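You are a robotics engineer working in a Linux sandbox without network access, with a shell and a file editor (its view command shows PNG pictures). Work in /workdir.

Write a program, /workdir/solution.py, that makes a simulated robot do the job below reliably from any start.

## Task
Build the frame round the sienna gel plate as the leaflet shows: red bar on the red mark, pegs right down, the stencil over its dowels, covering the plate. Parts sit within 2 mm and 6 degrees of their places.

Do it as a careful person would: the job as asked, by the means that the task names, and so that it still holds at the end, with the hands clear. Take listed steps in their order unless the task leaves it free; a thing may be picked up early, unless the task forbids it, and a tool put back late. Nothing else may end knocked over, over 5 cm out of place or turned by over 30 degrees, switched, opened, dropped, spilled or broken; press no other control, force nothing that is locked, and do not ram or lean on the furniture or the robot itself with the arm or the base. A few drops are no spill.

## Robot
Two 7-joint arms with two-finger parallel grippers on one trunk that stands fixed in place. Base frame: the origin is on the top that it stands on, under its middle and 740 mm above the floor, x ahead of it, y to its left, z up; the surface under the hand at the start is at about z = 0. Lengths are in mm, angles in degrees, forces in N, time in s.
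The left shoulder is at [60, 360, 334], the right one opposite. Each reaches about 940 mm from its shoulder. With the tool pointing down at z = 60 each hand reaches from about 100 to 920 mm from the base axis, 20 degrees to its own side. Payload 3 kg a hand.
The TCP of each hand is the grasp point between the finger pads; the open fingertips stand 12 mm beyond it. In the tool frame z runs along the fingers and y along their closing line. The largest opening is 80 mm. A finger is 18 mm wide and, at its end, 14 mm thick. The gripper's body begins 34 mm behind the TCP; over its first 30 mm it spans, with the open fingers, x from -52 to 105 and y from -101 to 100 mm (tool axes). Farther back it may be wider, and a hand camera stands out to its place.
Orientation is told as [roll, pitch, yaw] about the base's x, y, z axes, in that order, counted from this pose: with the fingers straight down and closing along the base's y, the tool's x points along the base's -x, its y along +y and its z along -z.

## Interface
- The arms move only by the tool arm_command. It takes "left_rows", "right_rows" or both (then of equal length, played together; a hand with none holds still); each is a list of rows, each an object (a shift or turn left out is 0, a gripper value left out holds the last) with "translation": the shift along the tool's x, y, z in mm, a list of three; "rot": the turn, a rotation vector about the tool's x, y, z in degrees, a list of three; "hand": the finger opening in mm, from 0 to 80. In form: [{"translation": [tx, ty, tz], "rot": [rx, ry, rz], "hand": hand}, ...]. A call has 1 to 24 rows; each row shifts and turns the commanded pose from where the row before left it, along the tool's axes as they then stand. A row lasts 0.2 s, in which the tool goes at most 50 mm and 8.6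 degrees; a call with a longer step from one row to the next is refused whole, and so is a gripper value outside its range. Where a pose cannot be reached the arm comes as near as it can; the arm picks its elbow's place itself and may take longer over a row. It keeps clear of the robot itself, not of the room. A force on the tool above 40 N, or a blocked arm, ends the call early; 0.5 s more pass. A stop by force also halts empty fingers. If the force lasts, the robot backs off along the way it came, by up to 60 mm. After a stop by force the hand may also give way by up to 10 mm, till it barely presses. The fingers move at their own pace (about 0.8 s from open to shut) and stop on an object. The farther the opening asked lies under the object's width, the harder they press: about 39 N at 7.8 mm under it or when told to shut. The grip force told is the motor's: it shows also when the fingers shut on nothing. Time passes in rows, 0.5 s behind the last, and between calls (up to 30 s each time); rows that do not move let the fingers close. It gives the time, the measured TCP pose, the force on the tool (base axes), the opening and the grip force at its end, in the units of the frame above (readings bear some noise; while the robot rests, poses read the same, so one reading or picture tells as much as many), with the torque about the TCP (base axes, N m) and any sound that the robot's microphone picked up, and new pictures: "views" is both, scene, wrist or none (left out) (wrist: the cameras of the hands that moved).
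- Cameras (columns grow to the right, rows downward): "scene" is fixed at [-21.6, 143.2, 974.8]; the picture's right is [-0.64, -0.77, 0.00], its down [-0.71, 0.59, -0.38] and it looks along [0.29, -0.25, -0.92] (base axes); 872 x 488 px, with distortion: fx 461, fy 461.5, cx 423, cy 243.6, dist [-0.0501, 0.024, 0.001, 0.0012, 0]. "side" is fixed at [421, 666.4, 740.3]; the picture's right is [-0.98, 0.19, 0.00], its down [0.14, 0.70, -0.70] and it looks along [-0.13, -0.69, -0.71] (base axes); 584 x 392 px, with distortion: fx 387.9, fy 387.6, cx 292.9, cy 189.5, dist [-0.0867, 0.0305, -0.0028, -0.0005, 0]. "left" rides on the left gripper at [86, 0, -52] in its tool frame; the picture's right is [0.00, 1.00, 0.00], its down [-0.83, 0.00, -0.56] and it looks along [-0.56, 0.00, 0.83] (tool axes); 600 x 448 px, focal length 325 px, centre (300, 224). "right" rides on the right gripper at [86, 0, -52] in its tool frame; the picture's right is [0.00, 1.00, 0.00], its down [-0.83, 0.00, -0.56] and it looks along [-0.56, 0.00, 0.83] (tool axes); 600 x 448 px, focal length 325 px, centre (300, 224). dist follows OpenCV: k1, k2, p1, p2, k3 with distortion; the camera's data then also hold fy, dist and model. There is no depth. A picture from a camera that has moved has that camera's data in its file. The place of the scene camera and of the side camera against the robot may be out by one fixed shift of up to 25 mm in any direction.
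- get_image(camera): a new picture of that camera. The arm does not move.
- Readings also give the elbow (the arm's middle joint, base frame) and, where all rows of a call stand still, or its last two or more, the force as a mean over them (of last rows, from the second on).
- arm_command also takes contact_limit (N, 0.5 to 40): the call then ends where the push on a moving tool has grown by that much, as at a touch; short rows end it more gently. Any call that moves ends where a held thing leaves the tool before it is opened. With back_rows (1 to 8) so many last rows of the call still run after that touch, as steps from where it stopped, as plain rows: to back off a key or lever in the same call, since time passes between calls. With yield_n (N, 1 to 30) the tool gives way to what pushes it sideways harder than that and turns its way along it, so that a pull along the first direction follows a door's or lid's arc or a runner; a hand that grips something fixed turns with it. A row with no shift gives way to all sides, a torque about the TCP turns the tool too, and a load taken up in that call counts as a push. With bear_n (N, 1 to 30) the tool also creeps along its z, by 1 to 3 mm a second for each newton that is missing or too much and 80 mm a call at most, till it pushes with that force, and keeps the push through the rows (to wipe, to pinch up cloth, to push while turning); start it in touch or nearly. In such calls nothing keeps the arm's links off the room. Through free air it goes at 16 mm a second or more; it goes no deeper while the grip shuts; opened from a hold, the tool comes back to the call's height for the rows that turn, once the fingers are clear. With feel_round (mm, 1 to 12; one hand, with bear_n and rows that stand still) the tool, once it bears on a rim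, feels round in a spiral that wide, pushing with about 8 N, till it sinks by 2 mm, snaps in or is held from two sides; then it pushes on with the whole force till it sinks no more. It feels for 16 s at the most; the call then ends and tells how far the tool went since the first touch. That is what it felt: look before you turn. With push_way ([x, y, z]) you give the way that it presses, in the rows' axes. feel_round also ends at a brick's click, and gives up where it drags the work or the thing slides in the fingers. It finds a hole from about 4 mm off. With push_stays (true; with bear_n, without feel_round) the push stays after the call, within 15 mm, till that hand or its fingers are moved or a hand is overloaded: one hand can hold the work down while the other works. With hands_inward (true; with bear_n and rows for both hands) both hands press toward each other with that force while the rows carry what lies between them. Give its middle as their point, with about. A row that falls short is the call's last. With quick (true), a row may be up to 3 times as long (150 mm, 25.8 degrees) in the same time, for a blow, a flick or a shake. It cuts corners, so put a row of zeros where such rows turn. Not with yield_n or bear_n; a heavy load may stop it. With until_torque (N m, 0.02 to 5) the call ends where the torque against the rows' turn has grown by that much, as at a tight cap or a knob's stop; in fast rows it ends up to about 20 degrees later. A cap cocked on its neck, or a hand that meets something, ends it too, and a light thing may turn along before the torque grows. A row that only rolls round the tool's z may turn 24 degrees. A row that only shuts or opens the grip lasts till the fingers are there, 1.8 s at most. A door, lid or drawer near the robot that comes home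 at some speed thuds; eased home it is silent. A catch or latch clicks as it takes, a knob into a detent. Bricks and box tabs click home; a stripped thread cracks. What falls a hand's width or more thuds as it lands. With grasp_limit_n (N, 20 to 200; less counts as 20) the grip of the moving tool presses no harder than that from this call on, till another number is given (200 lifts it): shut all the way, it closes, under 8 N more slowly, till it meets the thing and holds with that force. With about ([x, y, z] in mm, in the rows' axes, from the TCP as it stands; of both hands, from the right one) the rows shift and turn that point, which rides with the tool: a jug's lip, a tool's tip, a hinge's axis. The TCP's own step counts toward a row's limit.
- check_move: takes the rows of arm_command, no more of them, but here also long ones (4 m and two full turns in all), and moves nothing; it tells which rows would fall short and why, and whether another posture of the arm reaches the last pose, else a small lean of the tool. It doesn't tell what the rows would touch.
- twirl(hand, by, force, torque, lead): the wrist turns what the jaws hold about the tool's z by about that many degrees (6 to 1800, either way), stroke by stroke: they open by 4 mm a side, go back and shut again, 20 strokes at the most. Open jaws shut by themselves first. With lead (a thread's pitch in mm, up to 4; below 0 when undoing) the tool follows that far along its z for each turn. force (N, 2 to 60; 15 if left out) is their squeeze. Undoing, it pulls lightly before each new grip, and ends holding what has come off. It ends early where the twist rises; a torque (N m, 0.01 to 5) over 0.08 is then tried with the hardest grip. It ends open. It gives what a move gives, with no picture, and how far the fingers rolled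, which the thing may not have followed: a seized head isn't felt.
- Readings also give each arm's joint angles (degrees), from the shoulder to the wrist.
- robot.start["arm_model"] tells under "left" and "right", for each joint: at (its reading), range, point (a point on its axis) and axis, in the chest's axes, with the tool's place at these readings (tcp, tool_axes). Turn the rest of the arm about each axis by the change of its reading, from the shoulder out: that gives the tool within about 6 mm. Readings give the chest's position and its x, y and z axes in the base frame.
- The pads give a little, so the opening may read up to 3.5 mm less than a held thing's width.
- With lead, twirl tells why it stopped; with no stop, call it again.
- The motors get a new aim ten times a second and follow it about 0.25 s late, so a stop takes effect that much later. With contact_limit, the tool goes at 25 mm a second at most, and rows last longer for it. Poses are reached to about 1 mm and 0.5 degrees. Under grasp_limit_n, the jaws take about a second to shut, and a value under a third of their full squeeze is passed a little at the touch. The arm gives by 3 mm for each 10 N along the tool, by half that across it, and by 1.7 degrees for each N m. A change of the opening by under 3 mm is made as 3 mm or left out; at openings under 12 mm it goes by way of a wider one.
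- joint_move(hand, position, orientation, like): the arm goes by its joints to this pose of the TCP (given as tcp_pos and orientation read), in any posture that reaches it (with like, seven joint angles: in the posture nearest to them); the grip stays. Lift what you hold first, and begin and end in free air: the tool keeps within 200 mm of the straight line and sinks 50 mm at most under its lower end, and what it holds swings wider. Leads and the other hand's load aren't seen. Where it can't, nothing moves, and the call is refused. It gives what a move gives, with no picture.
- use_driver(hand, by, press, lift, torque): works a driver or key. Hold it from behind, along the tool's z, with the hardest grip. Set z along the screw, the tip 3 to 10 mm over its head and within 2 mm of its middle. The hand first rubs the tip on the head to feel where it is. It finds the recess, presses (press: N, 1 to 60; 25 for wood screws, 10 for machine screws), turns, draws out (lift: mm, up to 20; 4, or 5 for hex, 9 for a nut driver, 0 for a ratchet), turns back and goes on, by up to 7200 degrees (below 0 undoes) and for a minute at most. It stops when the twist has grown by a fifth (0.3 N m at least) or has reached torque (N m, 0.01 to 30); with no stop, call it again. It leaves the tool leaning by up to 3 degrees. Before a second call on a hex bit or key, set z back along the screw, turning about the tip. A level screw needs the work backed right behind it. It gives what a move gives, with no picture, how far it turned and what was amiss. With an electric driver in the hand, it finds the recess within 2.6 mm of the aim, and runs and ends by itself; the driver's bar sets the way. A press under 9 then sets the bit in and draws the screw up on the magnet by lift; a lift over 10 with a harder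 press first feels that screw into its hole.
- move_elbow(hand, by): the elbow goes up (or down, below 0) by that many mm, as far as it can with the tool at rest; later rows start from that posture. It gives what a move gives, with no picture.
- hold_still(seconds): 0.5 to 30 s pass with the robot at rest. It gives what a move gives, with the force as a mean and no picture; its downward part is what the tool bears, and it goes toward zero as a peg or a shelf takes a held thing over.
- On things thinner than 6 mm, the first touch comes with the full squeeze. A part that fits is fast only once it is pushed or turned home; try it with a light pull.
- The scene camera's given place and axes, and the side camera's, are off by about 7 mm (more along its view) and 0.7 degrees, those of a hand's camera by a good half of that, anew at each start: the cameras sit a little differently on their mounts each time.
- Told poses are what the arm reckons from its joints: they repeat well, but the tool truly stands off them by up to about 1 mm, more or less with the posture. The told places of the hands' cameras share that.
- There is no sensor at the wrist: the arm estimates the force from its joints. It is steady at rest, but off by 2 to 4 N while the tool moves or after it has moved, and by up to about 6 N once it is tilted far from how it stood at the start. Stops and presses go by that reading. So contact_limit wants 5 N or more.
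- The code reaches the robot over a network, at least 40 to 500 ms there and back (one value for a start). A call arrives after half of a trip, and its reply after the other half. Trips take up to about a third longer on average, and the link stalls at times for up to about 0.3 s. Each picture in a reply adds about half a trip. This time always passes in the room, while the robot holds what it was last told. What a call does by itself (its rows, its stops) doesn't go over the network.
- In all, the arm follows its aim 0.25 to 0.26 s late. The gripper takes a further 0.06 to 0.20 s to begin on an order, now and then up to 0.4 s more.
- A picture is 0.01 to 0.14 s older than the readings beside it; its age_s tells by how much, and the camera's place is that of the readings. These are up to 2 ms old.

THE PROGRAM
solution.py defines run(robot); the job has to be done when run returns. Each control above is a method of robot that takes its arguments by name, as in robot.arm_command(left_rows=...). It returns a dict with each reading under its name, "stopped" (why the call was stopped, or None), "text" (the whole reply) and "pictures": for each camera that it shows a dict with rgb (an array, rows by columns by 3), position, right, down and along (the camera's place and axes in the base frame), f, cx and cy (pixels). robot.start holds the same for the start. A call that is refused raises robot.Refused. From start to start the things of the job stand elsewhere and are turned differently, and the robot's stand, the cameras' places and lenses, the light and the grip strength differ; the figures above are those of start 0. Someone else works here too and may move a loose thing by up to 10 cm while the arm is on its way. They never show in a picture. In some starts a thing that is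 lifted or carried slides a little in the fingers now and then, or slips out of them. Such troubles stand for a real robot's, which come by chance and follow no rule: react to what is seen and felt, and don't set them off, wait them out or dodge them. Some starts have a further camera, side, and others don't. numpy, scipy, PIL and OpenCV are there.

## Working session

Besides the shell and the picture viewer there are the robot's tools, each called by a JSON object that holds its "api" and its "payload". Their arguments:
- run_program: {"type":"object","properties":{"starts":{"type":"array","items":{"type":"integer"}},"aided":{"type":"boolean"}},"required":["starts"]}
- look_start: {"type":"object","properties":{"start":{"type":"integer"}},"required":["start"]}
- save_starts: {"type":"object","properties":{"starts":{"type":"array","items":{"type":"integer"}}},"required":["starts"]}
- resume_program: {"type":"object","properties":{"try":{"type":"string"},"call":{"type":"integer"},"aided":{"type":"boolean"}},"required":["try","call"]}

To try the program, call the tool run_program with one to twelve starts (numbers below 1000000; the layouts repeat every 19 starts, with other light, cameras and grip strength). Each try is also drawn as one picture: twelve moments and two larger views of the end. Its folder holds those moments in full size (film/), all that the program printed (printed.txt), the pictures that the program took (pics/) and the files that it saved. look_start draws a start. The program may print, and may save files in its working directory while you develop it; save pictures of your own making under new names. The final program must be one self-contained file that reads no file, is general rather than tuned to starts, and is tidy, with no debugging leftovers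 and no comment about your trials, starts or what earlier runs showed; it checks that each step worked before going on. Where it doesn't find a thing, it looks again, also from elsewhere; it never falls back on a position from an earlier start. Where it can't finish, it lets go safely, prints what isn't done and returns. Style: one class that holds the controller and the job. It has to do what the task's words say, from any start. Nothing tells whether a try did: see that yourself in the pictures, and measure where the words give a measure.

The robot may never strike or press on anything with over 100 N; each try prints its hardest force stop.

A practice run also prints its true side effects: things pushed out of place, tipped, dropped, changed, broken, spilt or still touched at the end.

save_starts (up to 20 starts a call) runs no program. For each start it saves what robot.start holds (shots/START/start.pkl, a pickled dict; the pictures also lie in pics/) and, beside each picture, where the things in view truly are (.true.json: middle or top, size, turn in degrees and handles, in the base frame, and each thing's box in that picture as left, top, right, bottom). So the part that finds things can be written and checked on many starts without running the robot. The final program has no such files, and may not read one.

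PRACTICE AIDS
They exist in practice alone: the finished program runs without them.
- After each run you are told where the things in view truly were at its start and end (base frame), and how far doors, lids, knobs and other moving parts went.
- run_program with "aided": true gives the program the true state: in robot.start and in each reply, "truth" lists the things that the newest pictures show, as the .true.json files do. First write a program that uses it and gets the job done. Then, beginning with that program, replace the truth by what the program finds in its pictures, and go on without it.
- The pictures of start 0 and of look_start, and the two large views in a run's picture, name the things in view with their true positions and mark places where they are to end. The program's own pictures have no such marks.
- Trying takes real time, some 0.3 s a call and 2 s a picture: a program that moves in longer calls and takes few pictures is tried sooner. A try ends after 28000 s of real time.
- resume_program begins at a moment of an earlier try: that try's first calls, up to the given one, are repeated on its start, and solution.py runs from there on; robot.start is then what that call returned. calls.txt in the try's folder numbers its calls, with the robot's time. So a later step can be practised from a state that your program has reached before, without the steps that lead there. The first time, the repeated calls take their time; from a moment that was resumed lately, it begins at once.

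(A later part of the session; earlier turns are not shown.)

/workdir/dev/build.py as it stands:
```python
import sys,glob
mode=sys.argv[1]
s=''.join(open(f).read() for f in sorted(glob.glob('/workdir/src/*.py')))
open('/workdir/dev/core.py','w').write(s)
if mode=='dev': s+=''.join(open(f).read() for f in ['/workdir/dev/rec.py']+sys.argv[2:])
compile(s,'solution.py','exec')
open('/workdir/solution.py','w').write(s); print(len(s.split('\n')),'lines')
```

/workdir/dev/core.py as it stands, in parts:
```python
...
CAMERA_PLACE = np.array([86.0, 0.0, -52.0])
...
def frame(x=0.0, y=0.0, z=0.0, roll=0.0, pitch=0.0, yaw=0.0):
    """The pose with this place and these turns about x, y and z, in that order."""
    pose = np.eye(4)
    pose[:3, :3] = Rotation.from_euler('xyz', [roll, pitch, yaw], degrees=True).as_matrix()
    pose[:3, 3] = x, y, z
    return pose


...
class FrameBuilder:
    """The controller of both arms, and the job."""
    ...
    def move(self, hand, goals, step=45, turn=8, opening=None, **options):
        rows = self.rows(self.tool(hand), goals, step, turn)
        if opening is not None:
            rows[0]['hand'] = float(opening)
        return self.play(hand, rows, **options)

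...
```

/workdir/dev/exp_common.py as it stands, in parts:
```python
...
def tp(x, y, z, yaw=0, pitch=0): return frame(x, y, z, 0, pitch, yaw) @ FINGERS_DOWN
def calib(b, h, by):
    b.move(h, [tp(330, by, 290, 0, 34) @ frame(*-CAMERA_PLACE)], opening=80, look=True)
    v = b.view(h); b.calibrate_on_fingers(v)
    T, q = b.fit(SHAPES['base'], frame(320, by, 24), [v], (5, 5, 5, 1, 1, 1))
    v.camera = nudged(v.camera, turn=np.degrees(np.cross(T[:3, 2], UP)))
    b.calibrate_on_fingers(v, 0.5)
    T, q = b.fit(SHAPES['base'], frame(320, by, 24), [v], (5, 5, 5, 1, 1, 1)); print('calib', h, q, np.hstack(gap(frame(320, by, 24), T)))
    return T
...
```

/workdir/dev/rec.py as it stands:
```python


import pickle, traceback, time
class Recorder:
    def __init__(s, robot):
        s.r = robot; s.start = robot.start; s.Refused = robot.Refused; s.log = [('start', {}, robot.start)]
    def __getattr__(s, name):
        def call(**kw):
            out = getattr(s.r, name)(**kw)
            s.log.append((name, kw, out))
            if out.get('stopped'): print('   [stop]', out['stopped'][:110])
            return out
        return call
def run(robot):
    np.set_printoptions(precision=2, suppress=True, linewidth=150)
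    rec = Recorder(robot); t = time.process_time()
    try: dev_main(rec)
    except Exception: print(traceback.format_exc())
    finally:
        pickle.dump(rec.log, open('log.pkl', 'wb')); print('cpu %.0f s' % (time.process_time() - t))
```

{"api": "resume_program", "payload": {"try": "runs/017_start0", "call": 75, "aided": true}}

```text
start 0: the program ran to its end; ended at 194 s after 29 calls; force stops 1, the hardest at 47 N; side effects: none; picture: runs/018_start0/film.png
truly, at the start (base frame, mm): dark side bar middle [385.0, 183.0, 22.0], turned -88.0 degrees; dark side bar middle [385.0, -167.0, 22.0], turned -92.0 degrees; pale front bar middle [385.0, -227.0, 20.0], turned 1.0 degrees; red back bar middle [385.0, -287.0, 20.0], turned -1.0 degrees; yellow peg middle [245.0, -167.0, 30.0], turned -90.0 degrees; yellow peg middle [245.0, -217.0, 30.0], turned -90.0 degrees; yellow peg middle [245.0, -267.0, 30.0], turned -90.0 degrees; yellow peg middle [245.0, -317.0, 30.0], turned -90.0 degrees; register dowel middle [232.0, 155.0, 30.0], turned 81.0 degrees; register dowel middle [245.0, 258.0, 30.0], turned -90.0 degrees; framed pebble stencil middle [351.0, 309.0, 19.0], turned -145.0 degrees; frame leaflet middle [620.0, 8.0, 133.0], turned -90.0 degrees; frame project board middle [355.0, 8.0, 16.0], turned -90.0 degrees; gel plate base middle [320.0, 8.0, 26.0], turned -90.0 degrees; teal t-shirt middle [329.0, -496.0, 32.0], its own corners (two of the hem, then the upper outer ends) [[241.0, -504.0, 2.0], [314.0, -491.0, 1.0], [374.0, -594.0, 1.0], [270.0, -420.0, 1.0]], the middle of its top edge [416.0, -519.0, 2.0], 21% lying open
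truly, at the end (base frame, mm): dark side bar middle [320.0, 98.0, 31.0], turned -90.0 degrees; dark side bar middle [319.0, -82.0, 31.0], turned -90.0 degrees; pale front bar middle [256.0, 8.0, 32.0], turned 90.0 degrees; red back bar middle [383.0, 8.0, 32.0], turned 90.0 degrees; yellow peg middle [384.0, 98.0, 34.0], turned -90.0 degrees; yellow peg middle [245.0, -217.0, 30.0], turned -90.0 degrees; yellow peg middle [245.0, -267.0, 30.0], turned -90.0 degrees; yellow peg middle [245.0, -317.0, 30.0], turned -90.0 degrees; register dowel middle [232.0, 155.0, 30.0], turned 81.0 degrees; register dowel middle [245.0, 258.0, 30.0], turned -90.0 degrees; framed pebble stencil middle [351.0, 309.0, 19.0], turned -145.0 degrees; gel plate base middle [320.0, 8.0, 26.0], turned -90.0 degrees; frame project board middle [355.0, 8.0, 16.0], turned -90.0 degrees; frame leaflet middle [620.0, 8.0, 133.0], turned -90.0 degrees; teal t-shirt middle [329.0, -496.0, 32.0], its own corners (two of the hem, then the upper outer ends) [[241.0, -504.0, 2.0], [314.0, -491.0, 1.0], [374.0, -594.0, 1.0], [270.0, -420.0, 1.0]], the middle of its top edge [416.0, -519.0, 2.0], 21% lying open; spotted cloth middle [332.0, 521.0, 15.0], its own corners [[468.0, 591.0, 1.0], [253.0, 601.0, 1.0], [205.0, 443.0, 1.0], [448.0, 453.0, 2.0]], 38% lying open
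left [382.8  98.1  78.6] 14.5
-1.1 [-0.1  0.2 -1.3] [-0.39, -1.56, -0.22] [0.04, -0.09, 0.05]
-2.2 [-0.1  0.4 -2.4] [0.12, -0.52, 0.44] [0.11, -0.06, 0.12]
-3.3 [-0.1  0.3 -3.2] [-0.14, 0.37, 0.7] [0.0, -0.02, 0.09]
-4.4 [ 0.1  0.5 -4.1] [0.57, -0.09, 0.32] [0.01, -0.01, 0.11]
-5.5 [ 0.3  0.3 -4.5] [0.13, 0.12, 2.65] [-0.02, -0.02, 0.11]
-6.6 [ 0.4  0.1 -5.6] [0.39, -0.41, 3.18] [0.0, -0.03, 0.16]
-7.7 [ 0.3  0.1 -6.3] [-0.82, 0.04, 3.87] [-0.06, -0.09, 0.02]
-8.8 [ 0.4 -0.2 -7. ] [-1.35, 0.53, 5.75] [-0.06, -0.09, 0.05]
-9.9 [ 0.6 -0.2 -8.3] [-1.21, 0.94, 6.73] [-0.06, -0.11, 0.09]
-11.0 [ 0.3 -0.4 -9.4] [-0.02, 1.77, 6.29] [0.19, -0.09, 0.08]
-12.1 [  0.6  -0.3 -10.5] [-1.2, 0.63, 6.32] [0.06, -0.15, 0.09]
-13.2 [  0.6  -0.3 -11.5] [-0.87, 0.15, 5.73] [0.03, -0.08, 0.11]
-14.3 [  0.6  -0.5 -12.7] [-1.34, 0.72, 6.02] [0.05, -0.06, 0.05]
-15.4 [  0.7  -0.5 -13.6] [-0.92, 0.71, 5.0] [0.08, -0.07, 0.08]
-16.5 [  0.5  -0.3 -14.2] [1.33, -0.1, 5.28] [0.01, 0.01, 0.01]
-17.6 [  0.5  -0.6 -15.3] [-0.24, -0.1, 4.63] [0.2, 0.02, 0.09]
-18.7 [  0.5  -0.6 -17.3] [-1.74, 0.92, 5.88] [-0.16, -0.13, 0.13]
-19.8 [  0.7  -0.4 -17.9] [-0.18, 0.15, 6.37] [-0.06, -0.05, 0.05]
-20.9 [  1.   -0.5 -19.1] [-2.01, -0.22, 5.87] [0.16, -0.14, 0.15]
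-22.0 [  0.6  -0.4 -19.8] [-1.46, -0.82, 5.76] [0.11, -0.17, 0.2]
-23.1 [  0.9  -0.3 -20.8] [-2.53, 0.1, 6.4] [0.0, -0.13, 0.1]
-24.2 [  0.6  -0.4 -21.4] [-1.52, -1.09, 5.95] [0.08, -0.08, 0.19]
-25.3 [  0.7  -0.5 -22.5] [-0.78, 0.25, 8.03] [0.08, -0.11, 0.1]
-26.4 [  0.7  -0.4 -22.6] [-1.25, -0.02, 10.75] [0.09, -0.09, 0.1]
-27.5 [  0.6  -0.4 -25.3] [0.31, 1.34, 7.49] [0.16, -0.18, 0.03]
   [stop] stopped in row 3 (left hand): the force on the tool passed its limit at 47 N (the readings are from after the 
-28.6 [  0.3  -0.1 -26.2] [-1.0, 1.94, 8.28] [0.0, -0.13, 0.1]
-29.7 [  0.5  -0.1 -26.3] [-1.11, -0.61, 2.78] [-0.04, -0.18, 0.13]
[('yellow peg', [384.0, 98.0, 34.0], 1), ('register d', [232.0, 155.0, 30.0], 0), ('register d', [245.0, 258.0, 30.0], 0)]
cpu 0 s
```

{"api": "resume_program", "payload": {"try": "runs/017_start0", "call": 161, "aided": true}}

```text
start 0: the program ran to its end; ended at 370 s after 22 calls; force stops 0; side effects: none; picture: runs/019_start0/film.png
truly, at the start (base frame, mm): dark side bar middle [385.0, 183.0, 22.0], turned -88.0 degrees; dark side bar middle [385.0, -167.0, 22.0], turned -92.0 degrees; pale front bar middle [385.0, -227.0, 20.0], turned 1.0 degrees; red back bar middle [385.0, -287.0, 20.0], turned -1.0 degrees; yellow peg middle [245.0, -167.0, 30.0], turned -90.0 degrees; yellow peg middle [245.0, -217.0, 30.0], turned -90.0 degrees; yellow peg middle [245.0, -267.0, 30.0], turned -90.0 degrees; yellow peg middle [245.0, -317.0, 30.0], turned -90.0 degrees; register dowel middle [232.0, 155.0, 30.0], turned 81.0 degrees; register dowel middle [245.0, 258.0, 30.0], turned -90.0 degrees; framed pebble stencil middle [351.0, 309.0, 19.0], turned -145.0 degrees; frame leaflet middle [620.0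, 8.0, 133.0], turned -90.0 degrees; frame project board middle [355.0, 8.0, 16.0], turned -90.0 degrees; gel plate base middle [320.0, 8.0, 26.0], turned -90.0 degrees; teal t-shirt middle [329.0, -496.0, 32.0], its own corners (two of the hem, then the upper outer ends) [[241.0, -504.0, 2.0], [314.0, -491.0, 1.0], [374.0, -594.0, 1.0], [270.0, -420.0, 1.0]], the middle of its top edge [416.0, -519.0, 2.0], 21% lying open
truly, at the end (base frame, mm): dark side bar middle [320.0, 99.0, 31.0], turned -90.0 degrees; dark side bar middle [320.0, -81.0, 31.0], turned -90.0 degrees; pale front bar middle [256.0, 9.0, 32.0], turned 90.0 degrees; red back bar middle [384.0, 9.0, 32.0], turned 90.0 degrees; yellow peg middle [384.0, 99.0, 37.0], turned -90.0 degrees; yellow peg middle [256.0, -81.0, 34.0], turned -90.0 degrees; yellow peg middle [257.0, 99.0, 34.0], turned -89.0 degrees; register dowel middle [384.0, -30.0, 42.0], turned 80.0 degrees; register dowel middle [385.0, 50.0, 46.0], turned -89.0 degrees; framed pebble stencil middle [351.0, 309.0, 19.0], turned -145.0 degrees; frame project board middle [355.0, 8.0, 16.0], turned -90.0 degrees; gel plate base middle [321.0, 9.0, 26.0], turned -90.0 degrees; frame leaflet middle [620.0, 8.0, 133.0], turned -90.0 degrees; spotted cloth middle [332.0, 521.0, 15.0], its own corners [[468.0, 591.0, 1.0], [253.0, 601.0, 1.0], [205.0, 443.0, 1.0], [448.0, 453.0, 2.0]], 38% lying open
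right [383.   47.7  73.1] 11.0
-1.1 [ 0.3  0.2 -0.7] [1.08, -1.07, -2.11] [0.15, 0.02, -0.12]
-2.2 [ 0.5 -0.3 -1.5] [0.95, -1.64, -0.82] [0.22, 0.12, -0.02]
-3.3 [ 0.7 -0.5 -1.9] [0.84, -2.28, 1.08] [0.2, 0.13, 0.09]
-4.4 [ 0.4 -0.4 -2.2] [0.2, -3.08, 4.07] [0.19, 0.14, 0.07]
-5.5 [ 0.3 -0.3 -2.3] [0.77, -5.01, 6.9] [0.15, 0.11, 0.07]
-6.6 [ 0.3 -0.3 -2.4] [-1.21, -4.61, 9.18] [0.17, 0.15, 0.08]
-7.7 [ 0.6 -0.2 -2.5] [-1.97, -5.3, 11.79] [0.18, 0.18, 0.07]
-8.8 [ 0.8 -0.1 -2.6] [-0.88, -7.35, 13.92] [0.14, 0.16, 0.08]
-9.9 [ 0.8  0.2 -5.4] [-1.86, -3.76, 9.31] [0.06, -0.02, -0.03]
-11.0 [ 1.   0.4 -6. ] [-1.7, -3.86, 10.45] [0.18, 0.08, 0.06]
-12.1 [ 0.9  0.4 -6.3] [0.21, -4.04, 10.68] [0.15, -0.04, 0.12]
-13.2 [ 1.1  0.5 -7.3] [-0.02, -4.3, 11.28] [0.19, -0.12, 0.0]
-14.3 [ 1.1  0.6 -7.7] [-0.16, -4.49, 12.98] [0.13, -0.04, 0.14]
-15.4 [ 1.3  0.7 -7.8] [-2.59, -4.53, 16.63] [0.13, 0.01, 0.12]
-16.5 [ 1.6  1.3 -8.3] [-0.88, -5.24, 17.83] [0.13, 0.04, -0.1]
-17.6 [ 1.4  1.2 -9.1] [-1.02, -2.97, 17.34] [0.19, 0.08, -0.14]
-18.7 [  1.4   1.  -10.7] [-1.62, -2.21, 17.9] [-0.01, -0.02, -0.02]
-19.8 [  1.4   1.  -11.1] [-1.74, -2.19, 18.38] [0.0, 0.0, -0.03]
-20.9 [  1.3   1.4 -12.5] [-0.17, -3.81, 17.94] [0.08, 0.07, 0.03]
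-22.0 [  1.4   1.4 -13. ] [-1.93, -2.72, 18.0] [0.14, 0.08, 0.11]
[('yellow peg', [384.0, 99.0, 37.0], 1), ('yellow peg', [256.0, -81.0, 34.0], 0), ('yellow peg', [384.0, -81.0, 34.0], 0), ('yellow peg', [257.0, 99.0, 34.0], 0), ('register d', [384.0, -30.0, 42.0], 1), ('register d', [385.0, 50.0, 46.0], 3)]
cpu 0 s
```

```bash
cd /workdir
cat > dev/exp9.py <<'E'

def top(x, y, z): return tp(x, y, z, 0, 34) @ frame(*-CAMERA_PLACE)
def dev_main(robot):
    b = FrameBuilder(robot)
    b.move('left', [tp(400, 540, 300, 30)])
    b.move('right', [top(330, -40, 330)], opening=80, look=True)
    by = [t for t in b.state['truth'] if 'base' in t['name'] or 'board' in t['name']][0]['centre'][1]
    calib(b, 'right', by)
    b.move('right', [top(320, by - 280, 330)], look=True)
    b.move('right', [tp(400, -540, 300, -30)])
    b.move('left', [top(320, by + 280, 330)], opening=80, look=True)
    calib(b, 'left', by)
E
python dev/build.py dev dev/exp_common.py dev/exp9.py; python - <<'E'
import json
for t in json.load(open('/workdir/shots/0/pics/000_scene.true.json')):
    if any(w in t['name'] for w in ('leaf','board','shirt','cloth')): print({k:v for k,v in t.items() if k in('name','centre','size','yaw','tilt','foot_top_z')})
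E
```

```text
389 linesTraceback (most recent call last):
  File "<stdin>", line 3, in <module>
  File "<stdin>", line 3, in <genexpr>
TypeError: string indices must be integers, not 'str'
```

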